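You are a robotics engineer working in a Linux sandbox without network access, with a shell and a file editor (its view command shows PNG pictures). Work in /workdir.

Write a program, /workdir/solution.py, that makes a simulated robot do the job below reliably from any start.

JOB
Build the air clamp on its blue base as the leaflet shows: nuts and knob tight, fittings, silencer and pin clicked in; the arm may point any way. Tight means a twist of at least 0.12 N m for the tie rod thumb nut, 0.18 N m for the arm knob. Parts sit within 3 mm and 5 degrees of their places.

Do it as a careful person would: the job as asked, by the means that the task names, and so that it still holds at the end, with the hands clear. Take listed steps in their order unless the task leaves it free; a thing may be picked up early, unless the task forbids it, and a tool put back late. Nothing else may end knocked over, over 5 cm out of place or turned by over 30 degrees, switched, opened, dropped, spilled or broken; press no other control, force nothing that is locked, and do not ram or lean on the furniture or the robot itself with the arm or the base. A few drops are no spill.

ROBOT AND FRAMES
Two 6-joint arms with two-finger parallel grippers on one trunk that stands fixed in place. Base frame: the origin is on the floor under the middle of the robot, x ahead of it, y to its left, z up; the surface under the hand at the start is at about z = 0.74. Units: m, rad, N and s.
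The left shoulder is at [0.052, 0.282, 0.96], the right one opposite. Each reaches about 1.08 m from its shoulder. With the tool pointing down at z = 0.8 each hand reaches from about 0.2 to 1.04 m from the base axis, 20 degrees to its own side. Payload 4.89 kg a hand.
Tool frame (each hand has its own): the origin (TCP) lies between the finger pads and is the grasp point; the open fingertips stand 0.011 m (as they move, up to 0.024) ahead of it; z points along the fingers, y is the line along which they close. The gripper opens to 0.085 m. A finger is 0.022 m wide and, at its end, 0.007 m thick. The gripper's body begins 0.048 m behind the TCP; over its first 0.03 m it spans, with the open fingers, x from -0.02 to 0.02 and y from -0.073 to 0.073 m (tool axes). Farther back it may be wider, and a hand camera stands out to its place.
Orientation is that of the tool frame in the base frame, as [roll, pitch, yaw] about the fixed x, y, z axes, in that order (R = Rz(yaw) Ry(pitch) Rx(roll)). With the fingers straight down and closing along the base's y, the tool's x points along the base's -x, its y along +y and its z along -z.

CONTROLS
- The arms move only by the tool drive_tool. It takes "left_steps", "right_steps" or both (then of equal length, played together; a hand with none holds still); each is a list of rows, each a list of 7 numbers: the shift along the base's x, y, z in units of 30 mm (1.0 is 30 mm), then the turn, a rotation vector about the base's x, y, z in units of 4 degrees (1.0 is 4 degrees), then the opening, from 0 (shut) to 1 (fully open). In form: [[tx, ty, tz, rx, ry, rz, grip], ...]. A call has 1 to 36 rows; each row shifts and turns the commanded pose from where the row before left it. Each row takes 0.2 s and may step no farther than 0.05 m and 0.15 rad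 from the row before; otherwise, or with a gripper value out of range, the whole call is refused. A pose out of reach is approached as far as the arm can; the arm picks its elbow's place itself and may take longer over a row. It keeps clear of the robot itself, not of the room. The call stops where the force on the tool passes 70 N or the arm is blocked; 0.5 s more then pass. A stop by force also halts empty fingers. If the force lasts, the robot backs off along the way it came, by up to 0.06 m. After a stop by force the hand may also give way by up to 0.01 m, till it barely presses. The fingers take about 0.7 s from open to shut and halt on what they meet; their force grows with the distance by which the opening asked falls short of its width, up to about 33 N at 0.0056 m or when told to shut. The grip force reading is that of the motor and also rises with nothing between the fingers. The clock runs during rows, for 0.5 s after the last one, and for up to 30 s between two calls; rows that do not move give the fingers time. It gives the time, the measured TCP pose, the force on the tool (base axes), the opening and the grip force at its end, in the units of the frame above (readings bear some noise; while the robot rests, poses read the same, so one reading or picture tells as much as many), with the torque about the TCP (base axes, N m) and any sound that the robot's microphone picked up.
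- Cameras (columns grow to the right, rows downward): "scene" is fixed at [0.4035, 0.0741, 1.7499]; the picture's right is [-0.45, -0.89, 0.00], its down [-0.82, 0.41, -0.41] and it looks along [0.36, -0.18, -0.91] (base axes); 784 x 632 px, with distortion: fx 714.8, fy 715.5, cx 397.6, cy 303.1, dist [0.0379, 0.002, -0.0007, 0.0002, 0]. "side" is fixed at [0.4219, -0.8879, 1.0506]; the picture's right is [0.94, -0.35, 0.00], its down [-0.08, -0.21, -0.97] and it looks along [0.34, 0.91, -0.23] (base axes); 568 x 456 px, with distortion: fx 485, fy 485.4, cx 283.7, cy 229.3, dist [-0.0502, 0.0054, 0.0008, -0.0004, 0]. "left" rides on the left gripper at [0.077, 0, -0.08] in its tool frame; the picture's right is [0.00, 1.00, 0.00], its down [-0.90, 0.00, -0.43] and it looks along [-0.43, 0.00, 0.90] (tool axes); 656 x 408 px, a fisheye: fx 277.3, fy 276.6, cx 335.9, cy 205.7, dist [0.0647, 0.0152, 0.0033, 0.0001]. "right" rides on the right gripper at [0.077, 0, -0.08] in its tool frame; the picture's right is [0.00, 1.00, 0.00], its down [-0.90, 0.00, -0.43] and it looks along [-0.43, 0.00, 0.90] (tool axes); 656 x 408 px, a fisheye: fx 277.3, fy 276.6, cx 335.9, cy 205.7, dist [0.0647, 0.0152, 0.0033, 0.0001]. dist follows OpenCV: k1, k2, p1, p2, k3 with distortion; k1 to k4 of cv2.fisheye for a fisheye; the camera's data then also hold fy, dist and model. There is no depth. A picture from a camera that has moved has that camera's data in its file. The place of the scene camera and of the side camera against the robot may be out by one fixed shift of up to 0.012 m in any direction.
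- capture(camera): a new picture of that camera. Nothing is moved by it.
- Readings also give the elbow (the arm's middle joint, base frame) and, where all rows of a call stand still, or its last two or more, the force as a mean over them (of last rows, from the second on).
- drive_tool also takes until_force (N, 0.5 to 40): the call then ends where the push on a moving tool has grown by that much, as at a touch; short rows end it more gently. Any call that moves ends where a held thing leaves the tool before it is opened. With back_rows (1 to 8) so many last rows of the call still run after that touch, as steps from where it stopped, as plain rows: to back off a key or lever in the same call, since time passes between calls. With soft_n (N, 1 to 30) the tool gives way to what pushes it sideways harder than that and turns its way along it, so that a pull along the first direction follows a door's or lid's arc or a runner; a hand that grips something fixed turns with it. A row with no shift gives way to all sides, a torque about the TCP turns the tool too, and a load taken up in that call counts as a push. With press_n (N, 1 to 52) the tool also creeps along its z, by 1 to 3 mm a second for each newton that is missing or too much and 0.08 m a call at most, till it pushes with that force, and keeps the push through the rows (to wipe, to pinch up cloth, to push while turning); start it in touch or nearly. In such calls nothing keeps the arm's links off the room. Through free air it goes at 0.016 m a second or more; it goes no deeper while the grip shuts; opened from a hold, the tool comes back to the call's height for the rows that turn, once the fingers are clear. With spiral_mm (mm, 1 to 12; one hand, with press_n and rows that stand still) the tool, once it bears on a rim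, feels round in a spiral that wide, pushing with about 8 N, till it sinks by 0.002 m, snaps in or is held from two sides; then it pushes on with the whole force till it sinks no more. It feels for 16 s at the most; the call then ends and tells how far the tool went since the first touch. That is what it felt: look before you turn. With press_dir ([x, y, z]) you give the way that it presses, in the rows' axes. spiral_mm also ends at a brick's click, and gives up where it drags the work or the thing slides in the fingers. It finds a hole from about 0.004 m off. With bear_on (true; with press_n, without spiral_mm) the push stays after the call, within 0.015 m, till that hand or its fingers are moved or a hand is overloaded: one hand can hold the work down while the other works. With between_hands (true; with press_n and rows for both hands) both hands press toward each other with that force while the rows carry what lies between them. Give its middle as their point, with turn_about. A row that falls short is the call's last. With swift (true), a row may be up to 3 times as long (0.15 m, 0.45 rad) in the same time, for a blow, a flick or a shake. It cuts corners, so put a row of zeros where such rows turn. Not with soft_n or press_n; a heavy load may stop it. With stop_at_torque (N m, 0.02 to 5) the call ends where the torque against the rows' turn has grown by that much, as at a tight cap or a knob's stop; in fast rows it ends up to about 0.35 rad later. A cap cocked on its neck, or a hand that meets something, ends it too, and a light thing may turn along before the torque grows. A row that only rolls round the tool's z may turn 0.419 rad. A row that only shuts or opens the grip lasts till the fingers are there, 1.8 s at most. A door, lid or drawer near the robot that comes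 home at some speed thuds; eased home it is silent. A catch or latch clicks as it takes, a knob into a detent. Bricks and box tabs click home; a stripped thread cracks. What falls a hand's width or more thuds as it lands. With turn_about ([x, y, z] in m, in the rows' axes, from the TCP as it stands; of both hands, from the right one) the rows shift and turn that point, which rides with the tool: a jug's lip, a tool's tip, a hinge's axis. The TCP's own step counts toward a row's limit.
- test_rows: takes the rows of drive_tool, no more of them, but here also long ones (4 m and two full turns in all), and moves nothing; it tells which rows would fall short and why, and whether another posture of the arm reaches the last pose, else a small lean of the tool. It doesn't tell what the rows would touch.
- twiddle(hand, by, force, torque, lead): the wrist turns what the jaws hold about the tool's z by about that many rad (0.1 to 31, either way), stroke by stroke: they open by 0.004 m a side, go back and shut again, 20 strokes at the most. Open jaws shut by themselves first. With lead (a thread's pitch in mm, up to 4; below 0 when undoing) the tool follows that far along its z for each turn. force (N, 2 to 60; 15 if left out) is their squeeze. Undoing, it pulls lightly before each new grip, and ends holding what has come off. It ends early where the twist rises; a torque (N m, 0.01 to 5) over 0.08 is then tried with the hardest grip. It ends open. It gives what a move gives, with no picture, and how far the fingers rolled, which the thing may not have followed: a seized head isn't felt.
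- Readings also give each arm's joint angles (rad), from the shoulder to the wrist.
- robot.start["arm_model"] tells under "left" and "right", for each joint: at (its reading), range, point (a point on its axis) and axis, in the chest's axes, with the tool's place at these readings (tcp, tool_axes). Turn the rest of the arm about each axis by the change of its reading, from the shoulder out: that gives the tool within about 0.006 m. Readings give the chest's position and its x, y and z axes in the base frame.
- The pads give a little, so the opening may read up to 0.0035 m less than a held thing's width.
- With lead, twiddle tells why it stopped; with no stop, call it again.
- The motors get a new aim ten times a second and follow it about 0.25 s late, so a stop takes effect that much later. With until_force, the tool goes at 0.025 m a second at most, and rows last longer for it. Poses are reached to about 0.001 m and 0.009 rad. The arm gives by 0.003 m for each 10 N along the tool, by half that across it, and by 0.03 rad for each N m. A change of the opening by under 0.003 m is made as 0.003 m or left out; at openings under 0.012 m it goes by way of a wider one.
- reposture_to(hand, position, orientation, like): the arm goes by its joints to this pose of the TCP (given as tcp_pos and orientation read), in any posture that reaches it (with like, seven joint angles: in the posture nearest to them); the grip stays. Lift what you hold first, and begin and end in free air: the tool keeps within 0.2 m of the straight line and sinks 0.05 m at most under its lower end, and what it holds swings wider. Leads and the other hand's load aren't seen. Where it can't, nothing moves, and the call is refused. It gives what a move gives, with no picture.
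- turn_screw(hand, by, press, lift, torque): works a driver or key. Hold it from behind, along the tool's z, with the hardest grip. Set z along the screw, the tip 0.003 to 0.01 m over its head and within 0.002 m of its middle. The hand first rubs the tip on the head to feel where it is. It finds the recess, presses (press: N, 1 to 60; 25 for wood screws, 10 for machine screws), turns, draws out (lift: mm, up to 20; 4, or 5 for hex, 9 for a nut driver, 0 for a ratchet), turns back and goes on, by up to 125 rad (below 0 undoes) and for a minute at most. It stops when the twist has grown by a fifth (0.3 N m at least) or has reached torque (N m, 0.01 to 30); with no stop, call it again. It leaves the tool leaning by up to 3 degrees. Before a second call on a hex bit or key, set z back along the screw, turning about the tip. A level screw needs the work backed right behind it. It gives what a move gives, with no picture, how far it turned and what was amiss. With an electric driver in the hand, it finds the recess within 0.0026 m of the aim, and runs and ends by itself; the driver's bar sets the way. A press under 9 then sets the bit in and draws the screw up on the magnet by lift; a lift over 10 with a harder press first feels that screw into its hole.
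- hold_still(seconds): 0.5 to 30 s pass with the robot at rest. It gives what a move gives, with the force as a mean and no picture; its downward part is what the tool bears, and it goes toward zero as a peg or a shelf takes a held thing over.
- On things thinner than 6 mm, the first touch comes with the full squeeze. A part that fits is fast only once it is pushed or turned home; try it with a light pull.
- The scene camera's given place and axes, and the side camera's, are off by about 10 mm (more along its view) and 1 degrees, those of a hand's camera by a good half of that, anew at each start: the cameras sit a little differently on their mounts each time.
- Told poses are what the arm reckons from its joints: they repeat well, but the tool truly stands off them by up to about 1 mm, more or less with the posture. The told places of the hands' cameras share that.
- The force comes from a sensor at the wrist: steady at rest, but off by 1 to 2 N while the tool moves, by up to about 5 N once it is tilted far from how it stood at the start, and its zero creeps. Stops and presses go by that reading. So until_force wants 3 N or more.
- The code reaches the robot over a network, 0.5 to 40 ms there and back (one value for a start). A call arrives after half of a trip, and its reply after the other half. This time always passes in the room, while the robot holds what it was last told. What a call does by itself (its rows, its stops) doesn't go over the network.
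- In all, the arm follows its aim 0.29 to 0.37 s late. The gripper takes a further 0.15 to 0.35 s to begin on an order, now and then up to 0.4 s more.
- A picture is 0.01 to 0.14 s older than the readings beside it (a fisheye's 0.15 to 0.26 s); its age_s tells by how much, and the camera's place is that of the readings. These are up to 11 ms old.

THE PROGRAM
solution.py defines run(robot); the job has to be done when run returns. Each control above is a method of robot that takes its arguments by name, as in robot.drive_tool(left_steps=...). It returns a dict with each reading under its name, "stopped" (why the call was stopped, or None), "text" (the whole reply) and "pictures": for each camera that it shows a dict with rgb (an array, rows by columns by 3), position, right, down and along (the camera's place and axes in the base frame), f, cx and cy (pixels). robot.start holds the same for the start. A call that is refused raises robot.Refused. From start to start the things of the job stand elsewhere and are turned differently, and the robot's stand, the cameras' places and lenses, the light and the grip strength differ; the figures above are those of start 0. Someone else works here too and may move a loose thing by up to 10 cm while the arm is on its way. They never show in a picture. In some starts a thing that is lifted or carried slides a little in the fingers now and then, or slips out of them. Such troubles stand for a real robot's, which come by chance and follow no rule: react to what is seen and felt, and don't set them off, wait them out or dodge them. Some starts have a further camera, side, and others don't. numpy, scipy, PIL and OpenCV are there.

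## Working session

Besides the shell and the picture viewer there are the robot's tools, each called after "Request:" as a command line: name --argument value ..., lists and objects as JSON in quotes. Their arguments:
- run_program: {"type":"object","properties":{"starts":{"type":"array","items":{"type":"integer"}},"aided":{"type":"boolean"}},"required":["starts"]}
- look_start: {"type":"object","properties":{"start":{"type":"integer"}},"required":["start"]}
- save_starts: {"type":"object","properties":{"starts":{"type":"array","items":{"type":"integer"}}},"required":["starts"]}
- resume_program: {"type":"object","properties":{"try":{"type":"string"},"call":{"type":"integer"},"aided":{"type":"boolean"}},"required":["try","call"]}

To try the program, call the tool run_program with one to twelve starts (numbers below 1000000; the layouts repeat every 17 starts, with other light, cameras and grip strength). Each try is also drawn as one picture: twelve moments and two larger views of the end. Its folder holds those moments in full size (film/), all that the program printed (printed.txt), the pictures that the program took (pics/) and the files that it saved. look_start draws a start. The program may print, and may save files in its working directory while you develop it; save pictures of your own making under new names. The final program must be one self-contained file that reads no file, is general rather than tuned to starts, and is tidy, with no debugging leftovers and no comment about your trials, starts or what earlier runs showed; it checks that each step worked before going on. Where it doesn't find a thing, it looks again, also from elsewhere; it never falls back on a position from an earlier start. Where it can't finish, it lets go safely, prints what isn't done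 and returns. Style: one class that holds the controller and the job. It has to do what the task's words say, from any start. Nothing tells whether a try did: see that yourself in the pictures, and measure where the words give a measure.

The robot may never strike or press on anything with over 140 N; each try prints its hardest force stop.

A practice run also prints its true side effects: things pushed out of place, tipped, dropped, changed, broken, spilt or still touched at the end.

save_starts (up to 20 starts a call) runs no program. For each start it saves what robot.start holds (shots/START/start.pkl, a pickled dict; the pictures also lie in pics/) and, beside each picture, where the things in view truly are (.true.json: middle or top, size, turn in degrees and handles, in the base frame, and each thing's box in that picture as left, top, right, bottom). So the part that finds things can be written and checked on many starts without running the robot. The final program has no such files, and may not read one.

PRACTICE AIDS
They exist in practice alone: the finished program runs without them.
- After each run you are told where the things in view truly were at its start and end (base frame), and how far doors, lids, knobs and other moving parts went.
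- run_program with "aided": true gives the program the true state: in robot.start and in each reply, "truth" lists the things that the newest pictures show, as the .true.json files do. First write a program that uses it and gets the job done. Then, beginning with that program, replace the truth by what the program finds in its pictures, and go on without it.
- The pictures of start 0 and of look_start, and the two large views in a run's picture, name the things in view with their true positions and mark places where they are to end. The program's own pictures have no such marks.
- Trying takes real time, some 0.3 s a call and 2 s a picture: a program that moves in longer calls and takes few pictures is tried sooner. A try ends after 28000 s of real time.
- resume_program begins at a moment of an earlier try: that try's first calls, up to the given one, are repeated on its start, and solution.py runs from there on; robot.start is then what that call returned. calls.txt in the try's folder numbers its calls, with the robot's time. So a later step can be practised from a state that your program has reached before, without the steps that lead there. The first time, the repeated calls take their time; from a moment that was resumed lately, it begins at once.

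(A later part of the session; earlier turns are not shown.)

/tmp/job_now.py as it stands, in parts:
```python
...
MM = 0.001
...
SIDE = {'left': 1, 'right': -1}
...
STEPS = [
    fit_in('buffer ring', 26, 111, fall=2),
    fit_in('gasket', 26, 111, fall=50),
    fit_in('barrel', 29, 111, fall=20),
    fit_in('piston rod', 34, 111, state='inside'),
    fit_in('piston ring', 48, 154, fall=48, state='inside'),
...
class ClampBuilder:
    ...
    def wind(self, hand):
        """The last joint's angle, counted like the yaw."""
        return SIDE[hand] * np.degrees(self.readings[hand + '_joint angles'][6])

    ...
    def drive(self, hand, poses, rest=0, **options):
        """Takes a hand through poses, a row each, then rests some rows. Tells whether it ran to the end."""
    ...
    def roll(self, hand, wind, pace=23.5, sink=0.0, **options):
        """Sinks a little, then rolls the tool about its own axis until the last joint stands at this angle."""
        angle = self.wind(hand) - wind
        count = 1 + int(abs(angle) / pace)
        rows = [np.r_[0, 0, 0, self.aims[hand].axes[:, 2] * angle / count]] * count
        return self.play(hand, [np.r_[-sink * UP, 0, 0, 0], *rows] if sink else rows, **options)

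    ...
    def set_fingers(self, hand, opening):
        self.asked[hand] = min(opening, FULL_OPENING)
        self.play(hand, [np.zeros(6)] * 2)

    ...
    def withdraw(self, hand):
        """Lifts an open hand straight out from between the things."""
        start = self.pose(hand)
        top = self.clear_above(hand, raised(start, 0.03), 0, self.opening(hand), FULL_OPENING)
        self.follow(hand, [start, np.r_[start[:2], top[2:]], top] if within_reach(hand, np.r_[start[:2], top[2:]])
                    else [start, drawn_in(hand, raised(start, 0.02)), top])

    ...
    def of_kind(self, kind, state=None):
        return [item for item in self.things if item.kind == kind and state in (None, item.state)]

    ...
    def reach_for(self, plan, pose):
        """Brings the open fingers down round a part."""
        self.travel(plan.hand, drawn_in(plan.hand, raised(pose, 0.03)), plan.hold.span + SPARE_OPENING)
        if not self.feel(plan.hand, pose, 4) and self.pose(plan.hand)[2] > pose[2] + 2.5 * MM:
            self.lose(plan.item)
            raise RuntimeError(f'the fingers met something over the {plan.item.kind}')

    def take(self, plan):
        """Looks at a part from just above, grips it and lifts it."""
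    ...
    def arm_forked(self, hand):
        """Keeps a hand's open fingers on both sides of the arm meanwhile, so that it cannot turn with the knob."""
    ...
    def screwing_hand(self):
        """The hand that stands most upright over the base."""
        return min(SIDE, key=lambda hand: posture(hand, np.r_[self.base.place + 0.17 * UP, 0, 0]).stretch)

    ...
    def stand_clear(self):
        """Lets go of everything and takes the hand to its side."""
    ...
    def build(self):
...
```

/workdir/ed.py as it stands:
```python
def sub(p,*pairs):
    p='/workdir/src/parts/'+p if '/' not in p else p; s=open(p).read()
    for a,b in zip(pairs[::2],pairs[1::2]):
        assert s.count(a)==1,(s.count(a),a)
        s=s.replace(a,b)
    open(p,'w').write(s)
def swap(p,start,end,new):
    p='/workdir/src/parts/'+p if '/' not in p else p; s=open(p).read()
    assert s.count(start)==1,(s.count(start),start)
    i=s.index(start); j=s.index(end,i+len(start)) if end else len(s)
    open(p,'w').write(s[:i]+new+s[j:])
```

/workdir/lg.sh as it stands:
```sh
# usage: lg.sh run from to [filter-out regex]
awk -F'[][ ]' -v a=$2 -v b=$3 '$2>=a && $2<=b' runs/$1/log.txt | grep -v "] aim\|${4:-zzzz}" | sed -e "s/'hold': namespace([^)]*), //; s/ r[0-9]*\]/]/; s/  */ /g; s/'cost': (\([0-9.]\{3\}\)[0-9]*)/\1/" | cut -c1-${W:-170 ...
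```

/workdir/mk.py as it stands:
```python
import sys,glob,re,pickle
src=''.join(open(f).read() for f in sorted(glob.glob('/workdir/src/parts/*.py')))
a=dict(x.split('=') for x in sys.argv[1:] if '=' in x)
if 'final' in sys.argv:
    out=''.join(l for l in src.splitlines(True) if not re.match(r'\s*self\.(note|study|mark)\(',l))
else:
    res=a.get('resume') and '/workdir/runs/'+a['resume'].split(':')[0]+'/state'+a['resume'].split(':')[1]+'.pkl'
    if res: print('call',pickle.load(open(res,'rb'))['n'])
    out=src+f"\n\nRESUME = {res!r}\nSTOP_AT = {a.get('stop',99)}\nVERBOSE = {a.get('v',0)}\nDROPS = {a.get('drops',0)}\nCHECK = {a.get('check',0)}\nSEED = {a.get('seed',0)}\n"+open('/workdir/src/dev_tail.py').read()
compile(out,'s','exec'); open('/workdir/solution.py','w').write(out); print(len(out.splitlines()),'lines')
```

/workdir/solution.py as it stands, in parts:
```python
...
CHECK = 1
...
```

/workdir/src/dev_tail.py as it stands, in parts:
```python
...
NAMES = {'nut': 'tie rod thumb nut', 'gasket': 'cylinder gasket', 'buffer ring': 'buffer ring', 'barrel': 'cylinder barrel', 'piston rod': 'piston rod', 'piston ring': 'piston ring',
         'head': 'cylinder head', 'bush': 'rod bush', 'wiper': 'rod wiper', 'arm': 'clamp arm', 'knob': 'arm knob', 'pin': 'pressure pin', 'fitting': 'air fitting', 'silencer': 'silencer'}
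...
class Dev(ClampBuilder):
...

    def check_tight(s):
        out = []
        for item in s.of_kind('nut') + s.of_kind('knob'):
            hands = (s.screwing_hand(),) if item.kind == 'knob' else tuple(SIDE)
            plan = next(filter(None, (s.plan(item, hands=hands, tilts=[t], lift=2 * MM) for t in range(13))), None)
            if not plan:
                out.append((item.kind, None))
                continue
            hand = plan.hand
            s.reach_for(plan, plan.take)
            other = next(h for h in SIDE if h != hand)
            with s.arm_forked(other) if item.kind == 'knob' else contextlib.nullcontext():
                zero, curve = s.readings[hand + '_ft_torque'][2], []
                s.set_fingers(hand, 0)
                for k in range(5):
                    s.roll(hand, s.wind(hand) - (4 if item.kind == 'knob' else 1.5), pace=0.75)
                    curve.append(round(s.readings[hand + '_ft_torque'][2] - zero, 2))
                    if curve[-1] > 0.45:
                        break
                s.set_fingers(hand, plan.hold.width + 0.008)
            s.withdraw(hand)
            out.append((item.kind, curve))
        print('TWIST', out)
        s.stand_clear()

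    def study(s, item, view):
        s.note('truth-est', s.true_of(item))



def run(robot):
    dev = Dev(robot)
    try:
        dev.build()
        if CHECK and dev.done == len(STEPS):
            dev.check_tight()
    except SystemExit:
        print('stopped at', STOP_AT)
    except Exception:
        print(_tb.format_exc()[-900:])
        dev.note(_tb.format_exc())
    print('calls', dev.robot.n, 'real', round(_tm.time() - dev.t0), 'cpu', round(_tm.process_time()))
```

Request:
run_program --starts '[103,104,105,106,107,108,109,110,111,112,113,117]'

```text
start 103: the program ran to its end; ended at 1642 s after 751 calls; force stops 0; side effects: none; picture: runs/048_start103/film.png
truly, at the start (base frame, m): cylinder gasket middle [0.815, 0.345, 0.755], turned -90.0 degrees; cylinder gasket middle [0.903, 0.345, 0.755], turned -90.0 degrees; buffer ring middle [0.744, 0.342, 0.744], turned 173.0 degrees; buffer ring middle [0.642, 0.315, 0.744], turned 91.0 degrees; cylinder barrel middle [0.972, 0.146, 0.765], turned -90.0 degrees; piston rod middle [0.71, 0.235, 0.8], turned 62.0 degrees; piston ring middle [0.96, 0.258, 0.744], turned 150.0 degrees; cylinder head middle [0.822, 0.222, 0.749], turned 53.0 degrees; rod bush middle [0.93, -0.118, 0.752], turned 53.0 degrees; rod wiper middle [0.798, -0.091, 0.744], turned 89.0 degrees; clamp arm middle [0.682, 0.107, 0.747], turned 24.0 degrees; tie rod thumb nut middle [0.748, -0.063, 0.751], turned 18.0 degrees; tie rod thumb nut middle [0.668, -0.357, 0.751], turned -120.0 degrees; tie rod thumb nut middle [0.912, -0.199, 0.751], turned -14.0 degrees; tie rod thumb nut middle [0.707, -0.057, 0.751], turned 63.0 degrees; arm knob middle [0.655, -0.07, 0.749], turned -26.0 degrees
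truly, at the end (base frame, m): cylinder gasket middle [0.864, 0.041, 0.767], turned 90.0 degrees; cylinder gasket middle [0.863, 0.041, 0.82], turned -90.0 degrees; buffer ring middle [0.864, 0.041, 0.8], turned 83.0 degrees; buffer ring middle [0.864, 0.041, 0.77], turned 10.0 degrees; cylinder barrel middle [0.864, 0.041, 0.794], turned -90.0 degrees; piston rod middle [0.864, 0.04, 0.834], turned -20.0 degrees; piston ring middle [0.864, 0.041, 0.792], turned 61.0 degrees; cylinder head middle [0.864, 0.04, 0.831], turned -89.0 degrees; rod bush middle [0.865, 0.04, 0.836], turned 57.0 degrees; rod wiper middle [0.865, 0.04, 0.852], turned 69.0 degrees; clamp arm middle [0.857, 0.012, 0.875], turned -104.0 degrees; tie rod thumb nut middle [0.883, 0.005, 0.851], turned 0.0 degrees; tie rod thumb nut middle [0.845, 0.077, 0.851], turned -131.0 degrees; tie rod thumb nut middle [0.883, 0.077, 0.851], turned -9.0 degrees; tie rod thumb nut middle [0.845, 0.005, 0.851], turned 109.0 degrees; arm knob middle [0.864, 0.04, 0.891], turned -138.0 degrees
The air clamp is built.
TWIST [('nut', [0.14, 0.17, 0.14, 0.12, 0.08]), ('nut', [0.06, 0.04, 0.05, 0.04, -0.04]), ('nut', None), ('nut', None), ('knob', [0.17, 0.16, 0.09, 0.22, 0.26])]
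calls 751 real 2238 cpu 114

start 104: the program ran to its end; ended at 971 s after 361 calls; force stops 0; side effects: none; picture: runs/048_start104/film.png
truly, at the start (base frame, m): cylinder gasket middle [0.813, 0.197, 0.755], turned -97.0 degrees; cylinder gasket middle [0.906, 0.19, 0.755], turned -94.0 degrees; buffer ring middle [0.715, 0.246, 0.744], turned 103.0 degrees; buffer ring middle [0.736, 0.159, 0.744], turned 39.0 degrees; cylinder barrel middle [1.034, 0.213, 0.765], turned 141.0 degrees; piston rod middle [0.831, -0.005, 0.8], turned 101.0 degrees; piston ring middle [0.686, 0.022, 0.744], turned 178.0 degrees; cylinder head middle [0.65, 0.104, 0.749], turned -174.0 degrees; rod bush middle [0.691, -0.164, 0.752], turned 17.0 degrees; rod wiper middle [0.913, -0.246, 0.744], turned -149.0 degrees; clamp arm middle [0.752, -0.236, 0.747], turned -36.0 degrees; tie rod thumb nut middle [0.836, 0.111, 0.751], turned -7.0 degrees; tie rod thumb nut middle [0.657, -0.205, 0.751], turned -96.0 degrees; tie rod thumb nut middle [0.641, -0.477, 0.751], turned -160.0 degrees; tie rod thumb nut middle [0.907, -0.415, 0.751], turned -85.0 degrees; arm knob middle [0.643, -0.304, 0.749], turned 163.0 degrees
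truly, at the end (base frame, m): cylinder gasket middle [0.864, -0.111, 0.767], turned -90.0 degrees; cylinder gasket middle [0.906, 0.19, 0.755], turned -94.0 degrees; buffer ring middle [0.715, 0.246, 0.744], turned 103.0 degrees; buffer ring middle [0.864, -0.111, 0.77], turned 84.0 degrees; cylinder barrel middle [0.864, -0.11, 0.794], turned 90.0 degrees; piston rod middle [0.75, 0.037, 0.761], turned -94.0 degrees; piston ring middle [0.686, 0.022, 0.744], turned 178.0 degrees; cylinder head middle [0.705, 0.078, 0.749], turned -177.0 degrees; rod bush middle [0.691, -0.164, 0.752], turned 17.0 degrees; rod wiper middle [0.913, -0.246, 0.744], turned -149.0 degrees; clamp arm middle [0.752, -0.236, 0.747], turned -36.0 degrees; tie rod thumb nut middle [0.836, 0.111, 0.751], turned -7.0 degrees; tie rod thumb nut middle [0.657, -0.205, 0.751], turned -96.0 degrees; tie rod thumb nut middle [0.641, -0.477, 0.751], turned -160.0 degrees; tie rod thumb nut middle [0.907, -0.415, 0.751], turned -85.0 degrees; arm knob middle [0.643, -0.304, 0.749], turned 163.0 degrees
3 125 TROUBLE the piston rod slipped out of the fingers
3 150 TROUBLE the piston rod is not where it was
3 181 TROUBLE the fingers met something over the piston rod
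3 207 TROUBLE the fingers met something over the piston rod
3 232 TROUBLE the fingers met something over the piston rod
3 257 TROUBLE the fingers met something over the piston rod
3 283 TROUBLE the fingers met something over the piston rod
3 308 TROUBLE the fingers met something over the piston rod
3 333 TROUBLE the fingers met something over the piston rod
3 358 TROUBLE the fingers met something over the piston rod
Stopped, as the fingers met something over the piston rod. Not done: piston rod, piston ring, buffer ring, gasket, head, bush, wiper, nut, nut, nut, nut, arm, knob, silencer, fitting, fitting, pin
calls 361 real 1048 cpu 233

start 105: the program ran to its end; ended at 1763 s after 765 calls; force stops 0; side effects: none; picture: runs/048_start105/film.png
truly, at the start (base frame, m): cylinder gasket middle [0.815, 0.345, 0.755], turned -90.0 degrees; cylinder gasket middle [0.902, 0.34, 0.755], turned -92.0 degrees; buffer ring middle [0.69, 0.363, 0.744], turned -178.0 degrees; buffer ring middle [0.979, 0.41, 0.744], turned -80.0 degrees; cylinder barrel middle [0.943, 0.207, 0.765], turned -169.0 degrees; piston rod middle [0.698, -0.062, 0.8], turned 105.0 degrees; piston ring middle [0.674, 0.25, 0.744], turned 157.0 degrees; cylinder head middle [0.695, 0.137, 0.749], turned -85.0 degrees; rod bush middle [0.843, -0.12, 0.752], turned -52.0 degrees; rod wiper middle [0.657, -0.22, 0.744], turned -26.0 degrees; clamp arm middle [0.891, -0.266, 0.747], turned -147.0 degrees; tie rod thumb nut middle [0.627, -0.045, 0.751], turned -135.0 degrees; tie rod thumb nut middle [0.741, -0.358, 0.751], turned -100.0 degrees; tie rod thumb nut middle [0.703, 0.032, 0.751], turned -167.0 degrees; tie rod thumb nut middle [1.06, -0.235, 0.751], turned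 -107.0 degrees; arm knob middle [0.665, -0.283, 0.749], turned 58.0 degrees
truly, at the end (base frame, m): cylinder gasket middle [0.864, 0.04, 0.82], turned -90.0 degrees; cylinder gasket middle [0.864, 0.04, 0.767], turned 90.0 degrees; buffer ring middle [0.864, 0.04, 0.77], turned 123.0 degrees; buffer ring middle [0.864, 0.04, 0.8], turned -141.0 degrees; cylinder barrel middle [0.864, 0.04, 0.794], turned 90.0 degrees; piston rod middle [0.864, 0.04, 0.834], turned 72.0 degrees; piston ring middle [0.864, 0.04, 0.792], turned 92.0 degrees; cylinder head middle [0.864, 0.039, 0.831], turned -90.0 degrees; rod bush middle [0.864, 0.039, 0.836], turned -39.0 degrees; rod wiper middle [0.864, 0.039, 0.852], turned 10.0 degrees; clamp arm middle [0.857, 0.012, 0.875], turned -104.0 degrees; tie rod thumb nut middle [0.845, 0.076, 0.851], turned 75.0 degrees; tie rod thumb nut middle [0.883, 0.004, 0.851], turned -59.0 degrees; tie rod thumb nut middle [0.845, 0.004, 0.851], turned -157.0 degrees; tie rod thumb nut middle [0.883, 0.076, 0.851], turned -83.0 degrees; arm knob middle [0.864, 0.039, 0.891], turned -50.0 degrees
5 153 TROUBLE the buffer ring slipped out of the fingers
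10 251 TROUBLE the nut slipped out of the fingers
11 320 TROUBLE the nut slipped out of the fingers
The air clamp is built.
TWIST [('nut', None), ('nut', None), ('nut', [0.06, 0.07, 0.05, 0.01, 0.0]), ('nut', [0.2, 0.18, 0.19, 0.18, 0.21]), ('knob', [0.16, 0.23, 0.21, 0.19, 0.12])]
calls 765 real 2352 cpu 156

start 106: the program ran to its end; ended at 1765 s after 755 calls; force stops 0; side effects: none; picture: runs/048_start106/film.png
truly, at the start (base frame, m): cylinder gasket middle [0.815, 0.245, 0.755], turned -90.0 degrees; cylinder gasket middle [0.899, 0.24, 0.755], turned -89.0 degrees; buffer ring middle [0.616, -0.037, 0.744], turned -145.0 degrees; buffer ring middle [0.722, 0.078, 0.744], turned 156.0 degrees; cylinder barrel middle [0.965, 0.118, 0.765], turned 55.0 degrees; piston rod middle [0.648, 0.09, 0.8], turned 145.0 degrees; piston ring middle [0.794, 0.094, 0.744], turned -28.0 degrees; cylinder head middle [0.902, -0.213, 0.749], turned 117.0 degrees; rod bush middle [0.646, -0.152, 0.752], turned -82.0 degrees; rod wiper middle [0.801, -0.276, 0.744], turned -6.0 degrees; clamp arm middle [0.995, -0.095, 0.747], turned -115.0 degrees; tie rod thumb nut middle [0.622, -0.299, 0.751], turned -35.0 degrees; tie rod thumb nut middle [0.709, -0.085, 0.751], turned -121.0 degrees; tie rod thumb nut middle [0.84, -0.44, 0.751], turned -25.0 degrees; tie rod thumb nut middle [0.74, -0.049, 0.751], turned 168.0 degrees; arm knob middle [0.987, -0.249, 0.749], turned 145.0 degrees
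truly, at the end (base frame, m): cylinder gasket middle [0.865, -0.06, 0.82], turned -90.0 degrees; cylinder gasket middle [0.864, -0.061, 0.767], turned -90.0 degrees; buffer ring middle [0.864, -0.06, 0.8], turned 164.0 degrees; buffer ring middle [0.864, -0.06, 0.77], turned -162.0 degrees; cylinder barrel middle [0.864, -0.06, 0.794], turned 90.0 degrees; piston rod middle [0.864, -0.06, 0.834], turned 89.0 degrees; piston ring middle [0.864, -0.06, 0.792], turned -83.0 degrees; cylinder head middle [0.864, -0.061, 0.831], turned 90.0 degrees; rod bush middle [0.864, -0.061, 0.836], turned -79.0 degrees; rod wiper middle [0.863, -0.06, 0.852], turned 29.0 degrees; clamp arm middle [0.861, -0.031, 0.875], turned 95.0 degrees; tie rod thumb nut middle [0.845, -0.096, 0.851], turned -26.0 degrees; tie rod thumb nut middle [0.883, -0.097, 0.851], turned 176.0 degrees; tie rod thumb nut middle [0.883, -0.025, 0.851], turned -55.0 degrees; tie rod thumb nut middle [0.845, -0.024, 0.851], turned 104.0 degrees; arm knob middle [0.864, -0.06, 0.891], turned 11.0 degrees
12 340 TROUBLE the nut slipped out of the fingers
14 467 TROUBLE the arm is not where it was
14 499 TROUBLE the fingers missed the arm
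The air clamp is built.
TWIST [('nut', [0.17, 0.22, 0.14, 0.21, 0.25]), ('nut', [0.15, 0.11, 0.1, 0.09, 0.11]), ('nut', None), ('nut', None), ('knob', [0.14, 0.17, 0.14, 0.12, 0.24])]
calls 755 real 2428 cpu 207

start 107: the program ran to its end; ended at 2005 s after 877 calls; force stops 0; side effects: none; picture: runs/048_start107/film.png
truly, at the start (base frame, m): cylinder gasket middle [0.815, 0.145, 0.755], turned -90.0 degrees; cylinder gasket middle [0.901, 0.144, 0.755], turned -90.0 degrees; buffer ring middle [0.637, 0.265, 0.744], turned -45.0 degrees; buffer ring middle [1.001, -0.083, 0.744], turned 1.0 degrees; cylinder barrel middle [1.043, 0.12, 0.765], turned -81.0 degrees; piston rod middle [0.704, 0.006, 0.8], turned -161.0 degrees; piston ring middle [0.847, 0.265, 0.744], turned 74.0 degrees; cylinder head middle [0.805, 0.014, 0.749], turned 82.0 degrees; rod bush middle [0.67, -0.574, 0.752], turned 142.0 degrees; rod wiper middle [0.676, -0.339, 0.744], turned 141.0 degrees; clamp arm middle [0.688, -0.207, 0.747], turned -122.0 degrees; tie rod thumb nut middle [0.662, -0.455, 0.751], turned -163.0 degrees; tie rod thumb nut middle [0.726, -0.297, 0.751], turned -19.0 degrees; tie rod thumb nut middle [1.01, -0.199, 0.751], turned 86.0 degrees; tie rod thumb nut middle [0.621, -0.424, 0.751], turned 20.0 degrees; arm knob middle [0.711, -0.078, 0.749], turned 96.0 degrees
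truly, at the end (base frame, m): cylinder gasket middle [0.864, -0.16, 0.767], turned -90.0 degrees; cylinder gasket middle [0.864, -0.159, 0.82], turned -89.0 degrees; buffer ring middle [0.864, -0.16, 0.77], turned -11.0 degrees; buffer ring middle [0.864, -0.16, 0.8], turned 16.0 degrees; cylinder barrel middle [0.864, -0.16, 0.794], turned -90.0 degrees; piston rod middle [0.864, -0.159, 0.834], turned -179.0 degrees; piston ring middle [0.864, -0.16, 0.792], turned 54.0 degrees; cylinder head middle [0.864, -0.159, 0.831], turned 90.0 degrees; rod bush middle [0.864, -0.16, 0.836], turned -168.0 degrees; rod wiper middle [0.864, -0.16, 0.852], turned 160.0 degrees; clamp arm middle [0.86, -0.13, 0.875], turned 97.0 degrees; tie rod thumb nut middle [0.883, -0.196, 0.851], turned 160.0 degrees; tie rod thumb nut middle [0.845, -0.196, 0.851], turned -26.0 degrees; tie rod thumb nut middle [0.845, -0.124, 0.851], turned -148.0 degrees; tie rod thumb nut middle [0.883, -0.124, 0.851], turned 26.0 degrees; arm knob middle [0.864, -0.159, 0.891], turned -46.0 degrees
2 105 TROUBLE the fingers met something over the barrel
10 269 TROUBLE the nut slipped out of the fingers
13 446 TROUBLE the nut slipped out of the fingers
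13 493 TROUBLE the nut is upside down
14 596 TROUBLE the arm slipped out of the fingers
16 713 TROUBLE the silencer slipped out of the fingers
The air clamp is built.
TWIST [('nut', [0.17, 0.18, 0.21, 0.23, 0.24]), ('nut', [0.23, 0.21, 0.21, 0.23, 0.21]), ('nut', None), ('nut', None), ('knob', [0.23, 0.28, 0.28, 0.33, 0.28])]
calls 877 real 2581 cpu 206

start 108: the program ran to its end; ended at 1573 s after 729 calls; force stops 0; side effects: none; picture: runs/048_start108/film.png
truly, at the start (base frame, m): cylinder gasket middle [0.818, 0.148, 0.755], turned -94.0 degrees; cylinder gasket middle [0.904, 0.143, 0.755], turned -88.0 degrees; buffer ring middle [0.875, -0.039, 0.744], turned 138.0 degrees; buffer ring middle [1.053, 0.207, 0.744], turned -170.0 degrees; cylinder barrel middle [0.761, -0.019, 0.765], turned 117.0 degrees; piston rod middle [0.804, -0.347, 0.8], turned 158.0 degrees; piston ring middle [0.831, 0.236, 0.744], turned 108.0 degrees; cylinder head middle [0.682, -0.192, 0.749], turned -117.0 degrees; rod bush middle [0.911, -0.381, 0.752], turned -118.0 degrees; rod wiper middle [0.618, -0.47, 0.744], turned 11.0 degrees; clamp arm middle [0.673, -0.306, 0.747], turned -96.0 degrees; tie rod thumb nut middle [1.028, -0.502, 0.751], turned 22.0 degrees; tie rod thumb nut middle [0.799, -0.51, 0.751], turned 22.0 degrees; tie rod thumb nut middle [0.803, -0.454, 0.751], turned 130.0 degrees; tie rod thumb nut middle [1.006, -0.441, 0.751], turned -10.0 degrees; arm knob middle [0.639, -0.419, 0.749], turned 45.0 degrees
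truly, at the end (base frame, m): cylinder gasket middle [0.864, -0.161, 0.767], turned -90.0 degrees; cylinder gasket middle [0.864, -0.16, 0.82], turned -90.0 degrees; buffer ring middle [0.865, -0.16, 0.77], turned -145.0 degrees; buffer ring middle [0.864, -0.16, 0.8], turned -166.0 degrees; cylinder barrel middle [0.865, -0.16, 0.794], turned -90.0 degrees; piston rod middle [0.864, -0.159, 0.834], turned -180.0 degrees; piston ring middle [0.864, -0.16, 0.792], turned 81.0 degrees; cylinder head middle [0.864, -0.159, 0.831], turned -90.0 degrees; rod bush middle [0.864, -0.16, 0.836], turned -101.0 degrees; rod wiper middle [0.864, -0.16, 0.852], turned 41.0 degrees; clamp arm middle [0.861, -0.13, 0.875], turned 96.0 degrees; tie rod thumb nut middle [0.845, -0.124, 0.851], turned 2.0 degrees; tie rod thumb nut middle [0.883, -0.196, 0.851], turned -12.0 degrees; tie rod thumb nut middle [0.845, -0.196, 0.851], turned 154.0 degrees; tie rod thumb nut middle [0.883, -0.124, 0.851], turned -1.0 degrees; arm knob middle [0.864, -0.159, 0.891], turned -47.0 degrees
7 182 TROUBLE the head slipped out of the fingers
7 210 TROUBLE the head slipped out of the fingers
14 491 TROUBLE the arm slipped out of the fingers
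The air clamp is built.
TWIST [('nut', [0.21, 0.22, 0.22, 0.17, 0.27]), ('nut', [0.17, 0.15, 0.17, 0.16, 0.19]), ('nut', None), ('nut', None), ('knob', [0.14, 0.11, 0.22, 0.26, 0.25])]
calls 729 real 2109 cpu 149

start 109: the program ran to its end; ended at 2299 s after 880 calls; force stops 0; side effects: none; picture: runs/048_start109/film.png
truly, at the start (base frame, m): cylinder gasket middle [0.813, 0.347, 0.755], turned -94.0 degrees; cylinder gasket middle [0.903, 0.349, 0.755], turned -91.0 degrees; buffer ring middle [0.818, 0.259, 0.744], turned -100.0 degrees; buffer ring middle [0.676, 0.354, 0.744], turned 121.0 degrees; cylinder barrel middle [0.987, 0.292, 0.765], turned -81.0 degrees; piston rod middle [0.89, 0.434, 0.8], turned 91.0 degrees; piston ring middle [0.777, 0.17, 0.744], turned 176.0 degrees; cylinder head middle [0.736, 0.079, 0.749], turned 77.0 degrees; rod bush middle [0.65, -0.295, 0.752], turned 9.0 degrees; rod wiper middle [0.658, 0.055, 0.744], turned 30.0 degrees; clamp arm middle [0.746, -0.05, 0.747], turned 87.0 degrees; tie rod thumb nut middle [0.929, 0.183, 0.751], turned -24.0 degrees; tie rod thumb nut middle [0.625, -0.142, 0.751], turned 103.0 degrees; tie rod thumb nut middle [0.935, -0.202, 0.751], turned 113.0 degrees; tie rod thumb nut middle [0.88, -0.152, 0.751], turned 33.0 degrees; arm knob middle [0.866, -0.253, 0.749], turned 33.0 degrees
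truly, at the end (base frame, m): cylinder gasket middle [0.864, 0.04, 0.767], turned 90.0 degrees; cylinder gasket middle [0.903, 0.349, 0.755], turned -91.0 degrees; buffer ring middle [0.864, 0.04, 0.77], turned 164.0 degrees; buffer ring middle [0.676, 0.354, 0.744], turned 121.0 degrees; cylinder barrel middle [0.92, 0.164, 0.765], turned -30.0 degrees; piston rod middle [0.89, 0.434, 0.8], turned 91.0 degrees; piston ring middle [0.777, 0.17, 0.744], turned 176.0 degrees; cylinder head middle [0.736, 0.079, 0.749], turned 77.0 degrees; rod bush middle [0.65, -0.295, 0.752], turned 9.0 degrees; rod wiper middle [0.658, 0.055, 0.744], turned 30.0 degrees; clamp arm middle [0.746, -0.05, 0.747], turned 87.0 degrees; tie rod thumb nut middle [0.926, 0.172, 0.751], turned 18.0 degrees; tie rod thumb nut middle [0.625, -0.142, 0.751], turned 103.0 degrees; tie rod thumb nut middle [0.935, -0.202, 0.751], turned 113.0 degrees; tie rod thumb nut middle [0.88, -0.152, 0.751], turned 33.0 degrees; arm knob middle [0.866, -0.253, 0.749], turned 33.0 degrees
0 77 TROUBLE the buffer ring slipped out of the fingers
1 111 TROUBLE the gasket slipped out of the fingers
2 145 TROUBLE the barrel slipped out of the fingers
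2 227 TROUBLE the nut was not found
2 309 TROUBLE the nut was not found
2 385 TROUBLE the nut was not found
2 461 TROUBLE the nut was not found
2 543 TROUBLE the nut was not found
2 625 TROUBLE the nut was not found
2 713 TROUBLE the nut was not found
2 801 TROUBLE the nut was not found
2 877 TROUBLE the nut was not found
Stopped, as the nut was not found. Not done: barrel, piston rod, piston ring, buffer ring, gasket, head, bush, wiper, nut, nut, nut, nut, arm, knob, silencer, fitting, fitting, pin
calls 880 real 2250 cpu 547

start 110: the program ran to its end; ended at 1676 s after 714 calls; force stops 0; side effects: none; picture: runs/048_start110/film.png
truly, at the start (base frame, m): cylinder gasket middle [0.818, 0.342, 0.755], turned -92.0 degrees; cylinder gasket middle [0.903, 0.345, 0.755], turned -90.0 degrees; buffer ring middle [0.754, 0.306, 0.744], turned -149.0 degrees; buffer ring middle [0.681, 0.334, 0.744], turned 150.0 degrees; cylinder barrel middle [0.933, 0.192, 0.765], turned 26.0 degrees; piston rod middle [0.721, 0.485, 0.8], turned 15.0 degrees; piston ring middle [0.797, 0.493, 0.744], turned 37.0 degrees; cylinder head middle [0.781, 0.185, 0.749], turned -165.0 degrees; rod bush middle [0.857, -0.348, 0.752], turned -58.0 degrees; rod wiper middle [0.798, -0.156, 0.744], turned 39.0 degrees; clamp arm middle [0.678, 0.182, 0.747], turned -63.0 degrees; tie rod thumb nut middle [0.874, -0.289, 0.751], turned -89.0 degrees; tie rod thumb nut middle [0.942, -0.068, 0.751], turned -91.0 degrees; tie rod thumb nut middle [0.978, -0.285, 0.751], turned -165.0 degrees; tie rod thumb nut middle [0.767, -0.217, 0.751], turned -17.0 degrees; arm knob middle [0.762, -0.436, 0.749], turned -136.0 degrees
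truly, at the end (base frame, m): cylinder gasket middle [0.864, 0.039, 0.767], turned 90.0 degrees; cylinder gasket middle [0.864, 0.04, 0.82], turned 90.0 degrees; buffer ring middle [0.864, 0.039, 0.77], turned 128.0 degrees; buffer ring middle [0.864, 0.039, 0.8], turned 128.0 degrees; cylinder barrel middle [0.864, 0.039, 0.794], turned -90.0 degrees; piston rod middle [0.864, 0.039, 0.834], turned -22.0 degrees; piston ring middle [0.864, 0.039, 0.792], turned 1.0 degrees; cylinder head middle [0.864, 0.04, 0.831], turned 90.0 degrees; rod bush middle [0.865, 0.039, 0.836], turned -12.0 degrees; rod wiper middle [0.865, 0.039, 0.852], turned 82.0 degrees; clamp arm middle [0.857, 0.011, 0.875], turned -106.0 degrees; tie rod thumb nut middle [0.845, 0.004, 0.851], turned -76.0 degrees; tie rod thumb nut middle [0.845, 0.076, 0.851], turned -133.0 degrees; tie rod thumb nut middle [0.883, 0.076, 0.851], turned -144.0 degrees; tie rod thumb nut middle [0.883, 0.004, 0.851], turned 19.0 degrees; arm knob middle [0.865, 0.039, 0.891], turned 132.0 degrees
0 71 TROUBLE the buffer ring is not where it was
6 183 TROUBLE the gasket slipped out of the fingers
The air clamp is built.
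TWIST [('nut', None), ('nut', [0.06, 0.09, 0.06, 0.04, 0.01]), ('nut', [0.18, 0.11, 0.15, 0.16, 0.12]), ('nut', None), ('knob', [0.15, 0.15, 0.1, 0.19, 0.22])]
calls 714 real 2234 cpu 132

start 111: the program ran to its end; ended at 1718 s after 735 calls; force stops 0; side effects: none; picture: runs/048_start111/film.png
truly, at the start (base frame, m): cylinder gasket middle [0.814, 0.348, 0.755], turned -89.0 degrees; cylinder gasket middle [0.894, 0.344, 0.755], turned -84.0 degrees; buffer ring middle [0.782, 0.272, 0.744], turned -90.0 degrees; buffer ring middle [0.75, 0.453, 0.744], turned 58.0 degrees; cylinder barrel middle [0.696, 0.166, 0.765], turned -82.0 degrees; piston rod middle [0.644, 0.058, 0.8], turned -75.0 degrees; piston ring middle [0.702, 0.292, 0.744], turned 142.0 degrees; cylinder head middle [0.913, 0.191, 0.749], turned 134.0 degrees; rod bush middle [0.868, -0.264, 0.752], turned 121.0 degrees; rod wiper middle [0.797, -0.309, 0.744], turned 99.0 degrees; clamp arm middle [0.661, -0.089, 0.747], turned -63.0 degrees; tie rod thumb nut middle [0.824, 0.213, 0.751], turned -168.0 degrees; tie rod thumb nut middle [1.054, -0.184, 0.751], turned -3.0 degrees; tie rod thumb nut middle [0.824, -0.159, 0.751], turned 105.0 degrees; tie rod thumb nut middle [1.05, -0.227, 0.751], turned 68.0 degrees; arm knob middle [0.701, 0.011, 0.749], turned 166.0 degrees
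truly, at the end (base frame, m): cylinder gasket middle [0.864, 0.039, 0.767], turned 90.0 degrees; cylinder gasket middle [0.864, 0.04, 0.82], turned 90.0 degrees; buffer ring middle [0.865, 0.04, 0.8], turned -135.0 degrees; buffer ring middle [0.864, 0.039, 0.77], turned -22.0 degrees; cylinder barrel middle [0.864, 0.039, 0.794], turned -90.0 degrees; piston rod middle [0.865, 0.039, 0.834], turned -110.0 degrees; piston ring middle [0.865, 0.04, 0.792], turned 90.0 degrees; cylinder head middle [0.865, 0.04, 0.831], turned 90.0 degrees; rod bush middle [0.865, 0.039, 0.836], turned 154.0 degrees; rod wiper middle [0.865, 0.039, 0.852], turned 136.0 degrees; clamp arm middle [0.858, 0.011, 0.875], turned -104.0 degrees; tie rod thumb nut middle [0.883, 0.004, 0.851], turned 145.0 degrees; tie rod thumb nut middle [0.845, 0.076, 0.851], turned -28.0 degrees; tie rod thumb nut middle [0.845, 0.004, 0.851], turned 107.0 degrees; tie rod thumb nut middle [0.883, 0.076, 0.851], turned 95.0 degrees; arm knob middle [0.865, 0.039, 0.891], turned 43.0 degrees
4 156 TROUBLE the piston ring slipped out of the fingers
16 576 TROUBLE the silencer slipped out of the fingers
The air clamp is built.
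TWIST [('nut', None), ('nut', [0.06, 0.03, 0.03, 0.02, 0.01]), ('nut', None), ('nut', [-0.02, 0.03, 0.06, 0.12, 0.15]), ('knob', [0.15, 0.25, 0.26, 0.25, 0.28])]
calls 735 real 2351 cpu 142

start 112: the program ran to its end; ended at 1535 s after 679 calls; force stops 0; side effects: none; picture: runs/048_start112/film.png
truly, at the start (base frame, m): cylinder gasket middle [0.815, 0.295, 0.755], turned -90.0 degrees; cylinder gasket middle [0.907, 0.292, 0.755], turned -87.0 degrees; buffer ring middle [0.649, 0.344, 0.744], turned -34.0 degrees; buffer ring middle [0.715, 0.332, 0.744], turned -72.0 degrees; cylinder barrel middle [0.853, 0.117, 0.765], turned 21.0 degrees; piston rod middle [0.694, 0.269, 0.8], turned -162.0 degrees; piston ring middle [0.738, 0.017, 0.744], turned -116.0 degrees; cylinder head middle [0.742, 0.443, 0.749], turned -11.0 degrees; rod bush middle [0.872, -0.143, 0.752], turned -33.0 degrees; rod wiper middle [0.679, 0.038, 0.744], turned -83.0 degrees; clamp arm middle [0.657, -0.105, 0.747], turned 148.0 degrees; tie rod thumb nut middle [0.956, -0.348, 0.751], turned -172.0 degrees; tie rod thumb nut middle [0.975, -0.077, 0.751], turned -32.0 degrees; tie rod thumb nut middle [0.655, -0.269, 0.751], turned 155.0 degrees; tie rod thumb nut middle [0.92, -0.233, 0.751], turned -156.0 degrees; arm knob middle [0.814, -0.209, 0.749], turned 163.0 degrees
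truly, at the end (base frame, m): cylinder gasket middle [0.864, -0.01, 0.82], turned -90.0 degrees; cylinder gasket middle [0.864, -0.011, 0.767], turned -90.0 degrees; buffer ring middle [0.863, -0.01, 0.8], turned -98.0 degrees; buffer ring middle [0.864, -0.01, 0.77], turned 2.0 degrees; cylinder barrel middle [0.864, -0.01, 0.794], turned -90.0 degrees; piston rod middle [0.863, -0.01, 0.834], turned -178.0 degrees; piston ring middle [0.863, -0.01, 0.792], turned -120.0 degrees; cylinder head middle [0.864, -0.011, 0.831], turned -90.0 degrees; rod bush middle [0.863, -0.01, 0.836], turned -12.0 degrees; rod wiper middle [0.863, -0.01, 0.852], turned -92.0 degrees; clamp arm middle [0.859, 0.019, 0.875], turned 98.0 degrees; tie rod thumb nut middle [0.883, 0.026, 0.851], turned -163.0 degrees; tie rod thumb nut middle [0.845, 0.026, 0.851], turned -52.0 degrees; tie rod thumb nut middle [0.845, -0.046, 0.851], turned 167.0 degrees; tie rod thumb nut middle [0.883, -0.046, 0.851], turned 153.0 degrees; arm knob middle [0.863, -0.01, 0.891], turned 41.0 degrees
0 77 TROUBLE the buffer ring slipped out of the fingers
The air clamp is built.
TWIST [('nut', [0.13, 0.14, 0.16, 0.24, 0.28]), ('nut', [0.04, 0.12, 0.18, 0.17, 0.25]), ('nut', None), ('nut', None), ('knob', [0.26, 0.26, 0.31, 0.27, 0.25])]
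calls 679 real 2082 cpu 122

start 113: the program ran to its end; ended at 1542 s after 694 calls; force stops 0; side effects: none; picture: runs/048_start113/film.png
truly, at the start (base frame, m): cylinder gasket middle [0.815, 0.245, 0.755], turned -90.0 degrees; cylinder gasket middle [0.904, 0.241, 0.755], turned -91.0 degrees; buffer ring middle [0.89, 0.064, 0.744], turned -128.0 degrees; buffer ring middle [0.767, 0.336, 0.744], turned 175.0 degrees; cylinder barrel middle [0.771, 0.115, 0.765], turned -1.0 degrees; piston rod middle [0.984, 0.097, 0.8], turned -35.0 degrees; piston ring middle [0.689, -0.011, 0.744], turned 52.0 degrees; cylinder head middle [0.665, -0.102, 0.749], turned 145.0 degrees; rod bush middle [0.952, -0.234, 0.752], turned 26.0 degrees; rod wiper middle [0.741, 0.058, 0.744], turned 2.0 degrees; clamp arm middle [0.725, 0.219, 0.747], turned 105.0 degrees; tie rod thumb nut middle [0.898, -0.323, 0.751], turned -20.0 degrees; tie rod thumb nut middle [0.627, -0.379, 0.751], turned 51.0 degrees; tie rod thumb nut middle [0.803, -0.48, 0.751], turned -46.0 degrees; tie rod thumb nut middle [0.677, -0.298, 0.751], turned 42.0 degrees; arm knob middle [0.848, -0.207, 0.749], turned 88.0 degrees
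truly, at the end (base frame, m): cylinder gasket middle [0.864, -0.06, 0.767], turned -90.0 degrees; cylinder gasket middle [0.865, -0.06, 0.82], turned -90.0 degrees; buffer ring middle [0.864, -0.061, 0.8], turned -152.0 degrees; buffer ring middle [0.864, -0.06, 0.77], turned -148.0 degrees; cylinder barrel middle [0.865, -0.06, 0.794], turned 90.0 degrees; piston rod middle [0.864, -0.06, 0.834], turned -92.0 degrees; piston ring middle [0.865, -0.061, 0.792], turned -2.0 degrees; cylinder head middle [0.865, -0.061, 0.831], turned 90.0 degrees; rod bush middle [0.864, -0.06, 0.836], turned 36.0 degrees; rod wiper middle [0.864, -0.06, 0.852], turned 18.0 degrees; clamp arm middle [0.862, -0.031, 0.875], turned 94.0 degrees; tie rod thumb nut middle [0.883, -0.024, 0.851], turned -7.0 degrees; tie rod thumb nut middle [0.845, -0.024, 0.851], turned 16.0 degrees; tie rod thumb nut middle [0.845, -0.096, 0.851], turned -8.0 degrees; tie rod thumb nut middle [0.883, -0.096, 0.851], turned -9.0 degrees; arm knob middle [0.864, -0.06, 0.891], turned -44.0 degrees
The air clamp is built.
TWIST [('nut', None), ('nut', None), ('nut', [0.16, 0.13, 0.15, 0.15, 0.12]), ('nut', [0.13, 0.14, 0.14, 0.12, 0.11]), ('knob', [0.2, 0.3, 0.32, 0.31, 0.37])]
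calls 694 real 2124 cpu 120

start 117: the program ran to its end; ended at 2399 s after 860 calls; force stops 0; side effects: none; picture: runs/048_start117/film.png
truly, at the start (base frame, m): cylinder gasket middle [0.81, 0.35, 0.755], turned -88.0 degrees; cylinder gasket middle [0.9, 0.347, 0.755], turned -95.0 degrees; buffer ring middle [0.935, 0.277, 0.744], turned -116.0 degrees; buffer ring middle [0.71, 0.355, 0.744], turned 111.0 degrees; cylinder barrel middle [0.855, 0.193, 0.765], turned 170.0 degrees; piston rod middle [0.97, 0.214, 0.8], turned 14.0 degrees; piston ring middle [0.737, 0.285, 0.744], turned -86.0 degrees; cylinder head middle [0.683, 0.134, 0.749], turned 90.0 degrees; rod bush middle [0.802, -0.11, 0.752], turned -155.0 degrees; rod wiper middle [0.879, -0.176, 0.744], turned -29.0 degrees; clamp arm middle [0.638, -0.194, 0.747], turned -105.0 degrees; tie rod thumb nut middle [0.823, -0.157, 0.751], turned 162.0 degrees; tie rod thumb nut middle [0.966, -0.158, 0.751], turned 27.0 degrees; tie rod thumb nut middle [0.949, -0.002, 0.751], turned 165.0 degrees; tie rod thumb nut middle [0.871, -0.324, 0.751], turned 31.0 degrees; arm knob middle [0.984, -0.05, 0.749], turned -82.0 degrees
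truly, at the end (base frame, m): cylinder gasket middle [0.865, 0.04, 0.82], turned -90.0 degrees; cylinder gasket middle [0.864, 0.04, 0.767], turned 90.0 degrees; buffer ring middle [0.864, 0.04, 0.77], turned 13.0 degrees; cylinder barrel middle [0.864, 0.04, 0.794], turned 90.0 degrees; piston rod middle [0.865, 0.04, 0.834], turned -10.0 degrees; piston ring middle [0.865, 0.039, 0.792], turned -130.0 degrees; cylinder head middle [0.864, 0.04, 0.831], turned 90.0 degrees; rod bush middle [0.864, 0.04, 0.836], turned -140.0 degrees; rod wiper middle [0.865, 0.04, 0.852], turned -13.0 degrees; clamp arm middle [0.691, -0.023, 0.747], turned 80.0 degrees; tie rod thumb nut middle [0.883, 0.004, 0.851], turned -172.0 degrees; tie rod thumb nut middle [0.883, 0.076, 0.851], turned 23.0 degrees; tie rod thumb nut middle [0.845, 0.076, 0.851], turned 38.0 degrees; tie rod thumb nut middle [0.845, 0.004, 0.851], turned 29.0 degrees; arm knob middle [0.984, -0.05, 0.749], turned -82.0 degrees; pressure pin middle [0.735, -0.325, 0.764], turned -6.0 degrees
6 169 TROUBLE the gasket slipped out of the fingers
6 184 TROUBLE the fingers missed the gasket
10 280 TROUBLE the nut slipped out of the fingers
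14 520 TROUBLE the arm slipped out of the fingers
14 553 TROUBLE the fingers missed the arm
14 592 TROUBLE the fingers missed the arm
14 630 TROUBLE the fingers missed the arm
14 669 TROUBLE the fingers missed the arm
14 708 TROUBLE the fingers missed the arm
14 746 TROUBLE the fingers missed the arm
14 781 TROUBLE the arm is not where it was
14 819 TROUBLE the fingers missed the arm
14 857 TROUBLE the fingers missed the arm
Stopped, as the fingers missed the arm. Not done: arm, knob, silencer, fitting, fitting, pin
calls 860 real 2726 cpu 649
```

```bash
cd /workdir && grep -n "FORCED\|slipped" runs/048_start{104,109,117,106,107}/log.txt | cut -c1-130; W=200 ./lg.sh 048_start111 240 300 "truth-est\|slide" | head -40; grep -n "=== STEP" runs/048_start111/log.txt | cut -c1-60 | sed -n '11,20p'
```

```text
runs/048_start104/log.txt:58:[121 281s r363] FORCED DROP piston rod 10 14
runs/048_start104/log.txt:61:[125 287s r368] TROUBLE the piston rod slipped out of the fingers
runs/048_start109/log.txt:26:[77 180s r313] TROUBLE the buffer ring slipped out of the fingers
runs/048_start109/log.txt:46:[107 247s r375] FORCED DROP gasket 9 45
runs/048_start109/log.txt:49:[111 254s r382] TROUBLE the gasket slipped out of the fingers
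runs/048_start109/log.txt:69:[141 329s r463] FORCED DROP barrel 13 23
runs/048_start109/log.txt:71:[145 337s r470] TROUBLE the barrel slipped out of the fingers
runs/048_start117/log.txt:93:[165 357s r487] FORCED DROP gasket 11 25
runs/048_start117/log.txt:96:[169 363s r492] TROUBLE the gasket slipped out of the fingers
runs/048_start117/log.txt:164:[276 610s r775] FORCED DROP nut 12 22
runs/048_start117/log.txt:166:[280 615s r779] TROUBLE the nut slipped out of the fingers
runs/048_start117/log.txt:259:[516 1174s r1431] FORCED DROP arm 8 22
runs/048_start117/log.txt:261:[520 1179s r1435] TROUBLE the arm slipped out of the fingers
runs/048_start106/log.txt:187:[336 765s r1061] FORCED DROP nut 10 34
runs/048_start106/log.txt:190:[340 772s r1066] TROUBLE the nut slipped out of the fingers
runs/048_start107/log.txt:160:[265 632s r836] FORCED DROP nut 8 21
runs/048_start107/log.txt:162:[269 637s r841] TROUBLE the nut slipped out of the fingers
runs/048_start107/log.txt:233:[442 1023s r1366] FORCED DROP nut 5 21
runs/048_start107/log.txt:235:[446 1029s r1371] TROUBLE the nut slipped out of the fingers
runs/048_start107/log.txt:301:[592 1380s r1726] FORCED DROP arm 4 33
runs/048_start107/log.txt:303:[596 1384s r1729] TROUBLE the arm slipped out of the fingers
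runs/048_start107/log.txt:348:[709 1648s r2182] FORCED DROP silencer 11 24
runs/048_start107/log.txt:350:[713 1654s r2187] TROUBLE the silencer slipped out of the fingers
[240 595s] CALL drive_tool stopped in row 8 (right hand): it sank and bears again, or is held from two sides; the commanded pose is now the measure None
[240 595s] press 4 {'spiral_mm': 2} -0.50 None True
[241 596s] spiral bush [ 0.594 -0.007 0.001] [-0.6, 0.6, 0.9]
[244 599s] follow head 1 [ 1.308 0.549 -0. ] 0.04 2.96
[244 599s] === STEP 9 wiper MB 337
[244 599s] plan wiper [ 0.797 -0.309 0.74 ] 1.52 right take [ 0.797 -0.309 0.766 0.004 10. ] put [ 0.864 0.04 0.874 29.992 10. ] 0 aside 0.00
[246 604s] confirm wiper 2.93 [ 0.386 0.519 -0. ] 0.00
[249 609s] gripped wiper 23.70 23.80
[255 621s] touch wiper [-0.14 0.152 0.102] [-0.2, 0.6, 1.1] 0
[258 624s] follow head 1 [ 1.357 0.605 -0. ] -0.02 3.14
[258 624s] === STEP 10 nut MB 337
[258 624s] plan nut [ 0.824 -0.159 0.74 ] 0.32 right take [ 0.824 -0.159 0.775 14.999 0. ] put [ 0.845 0.004 0.881 29.992 0. ] 0 aside 0.00
[260 630s] confirm nut 1.21 [ 0.077 0.154 -0. ] -0.00
[263 635s] gripped nut 16.00 15.70
[269 643s] touch nut [ 0.079 -0.115 -0.299] [0.3, 0.1, 1.3] 0
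[271 646s] screw nut right [ 0.845 0.004 0.881 29.992 0. ]
[276 657s] stroke 0.86 15.70 13.20 [-0.5, 0.0, -1.4] [0.0, -0.04, 0.02]
[280 669s] stroke 1.72 16.00 16.90 [-0.4, 0.0, -1.1] [-0.01, 0.01, -0.01]
[284 681s] stroke 2.58 16.00 16.30 [-0.6, -0.3, -0.9] [0.01, -0.03, -0.01]
[288 692s] stroke 3.45 16.00 17.10 [0.1, 0.1, 0.9] [-0.02, -0.02, 0.0]
[292 702s] stroke 4.31 14.70 11.40 [0.0, 0.2, 1.0] [-0.02, -0.05, 0.02]
[296 713s] stroke 5.17 14.70 12.60 [-0.7, 0.0, -0.9] [0.01, -0.02, -0.01]
[300 724s] CALL drive_tool stopped in row 14 (right hand): the torque grew by the amount asked; the commanded pose is now the measured one None
[300 724s] stroke 6.01 14.70 13.00 [-0.1, 0.2, 1.3] [-0.03, -0.02, -0.07]
163:[258 624s r902] === STEP 10 nut MB 337
184:[310 738s r1077] === STEP 11 nut MB 337
205:[363 862s r1221] === STEP 12 nut MB 337
226:[417 1001s r1371] === STEP 13 nut MB 337
247:[471 1135s r1516] === STEP 14 arm MB 337
259:[497 1180s r1564] === STEP 15 knob MB 337
282:[565 1344s r1901] === STEP 16 silencer MB 337
314:[623 1491s r2057] === STEP 17 fitting MB 337
330:[645 1536s r2122] === STEP 18 fitting MB 337
346:[667 1579s r2180] === STEP 19 pin MB 337
```

```bash
cd /workdir && python - <<'E'
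from ed import *
swap('/workdir/src/dev_tail.py',"    def check_tight(s):","    def study(s, item, view):",'''    def yaw_of(s, item, hand):
        s.robot.capture(camera=hand)
        T = [t for t in s.robot.truth or [] if t['name'] == NAMES[item.kind]]
        if not T:
            return None
        t = min(T, key=lambda t: np.linalg.norm(np.array(t['centre']) - item.place))
        arm = [a.get('yaw') for a in s.robot.truth if a['name'] == 'clamp arm']
        return t.get('yaw'), t['centre'][2], arm if item.kind == 'knob' else ''

    def check_tight(s):
        for item in s.of_kind('nut') + s.of_kind('knob', 'built'):
            hands = (s.screwing_hand(),) if item.kind == 'knob' else tuple(SIDE)
            plan = next(filter(None, (s.plan(item, hands=hands, tilts=[t], lift=2 * MM) for t in range(13))), None)
            if not plan:
                continue
            hand = plan.hand
            s.reach_for(plan, plan.take)
            other = next(h for h in SIDE if h != hand)
            with s.arm_forked(other) if item.kind == 'knob' else contextlib.nullcontext():
                print(item.kind, item.place, plan.take[3:], s.yaw_of(item, hand))
                level = s.wind(hand)
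                for T in (0.12, 0.2, 0.28, 0.4):
                    zero = s.readings[hand + '_ft_torque'][2]
                    s.set_fingers(hand, 0)
                    gripped, w = s.readings[hand + '_ft_torque'][2], s.wind(hand)
                    s.roll(hand, w - 14, pace=0.4, stop_at_torque=T)
                    out = [T, 'zero', zero, 'gripped', gripped, 'stop', bool(s.readings['stopped']), 'rolled', round(w - s.wind(hand), 1), 'tq', s.readings[hand + '_ft_torque'], s.readings[hand + '_ft_force']]
                    s.set_fingers(hand, plan.hold.width + 0.008)
                    s.roll(hand, level)
                    s.drive(hand, [plan.take])
                    print('   ', *out, s.yaw_of(item, hand))
            s.withdraw(hand)
        s.stand_clear()

''')
sub('/workdir/src/dev_tail.py',"""        dev.build()
        if CHECK and dev.done == len(STEPS):
            dev.check_tight()
""","""        dev.check_tight() if CHECK == 2 else dev.build()
        if CHECK == 1 and dev.done == len(STEPS):
            dev.check_tight()
""")
E
python mk.py check=2 resume=048_start111:16
```

```text
call 565
2016 lines
```

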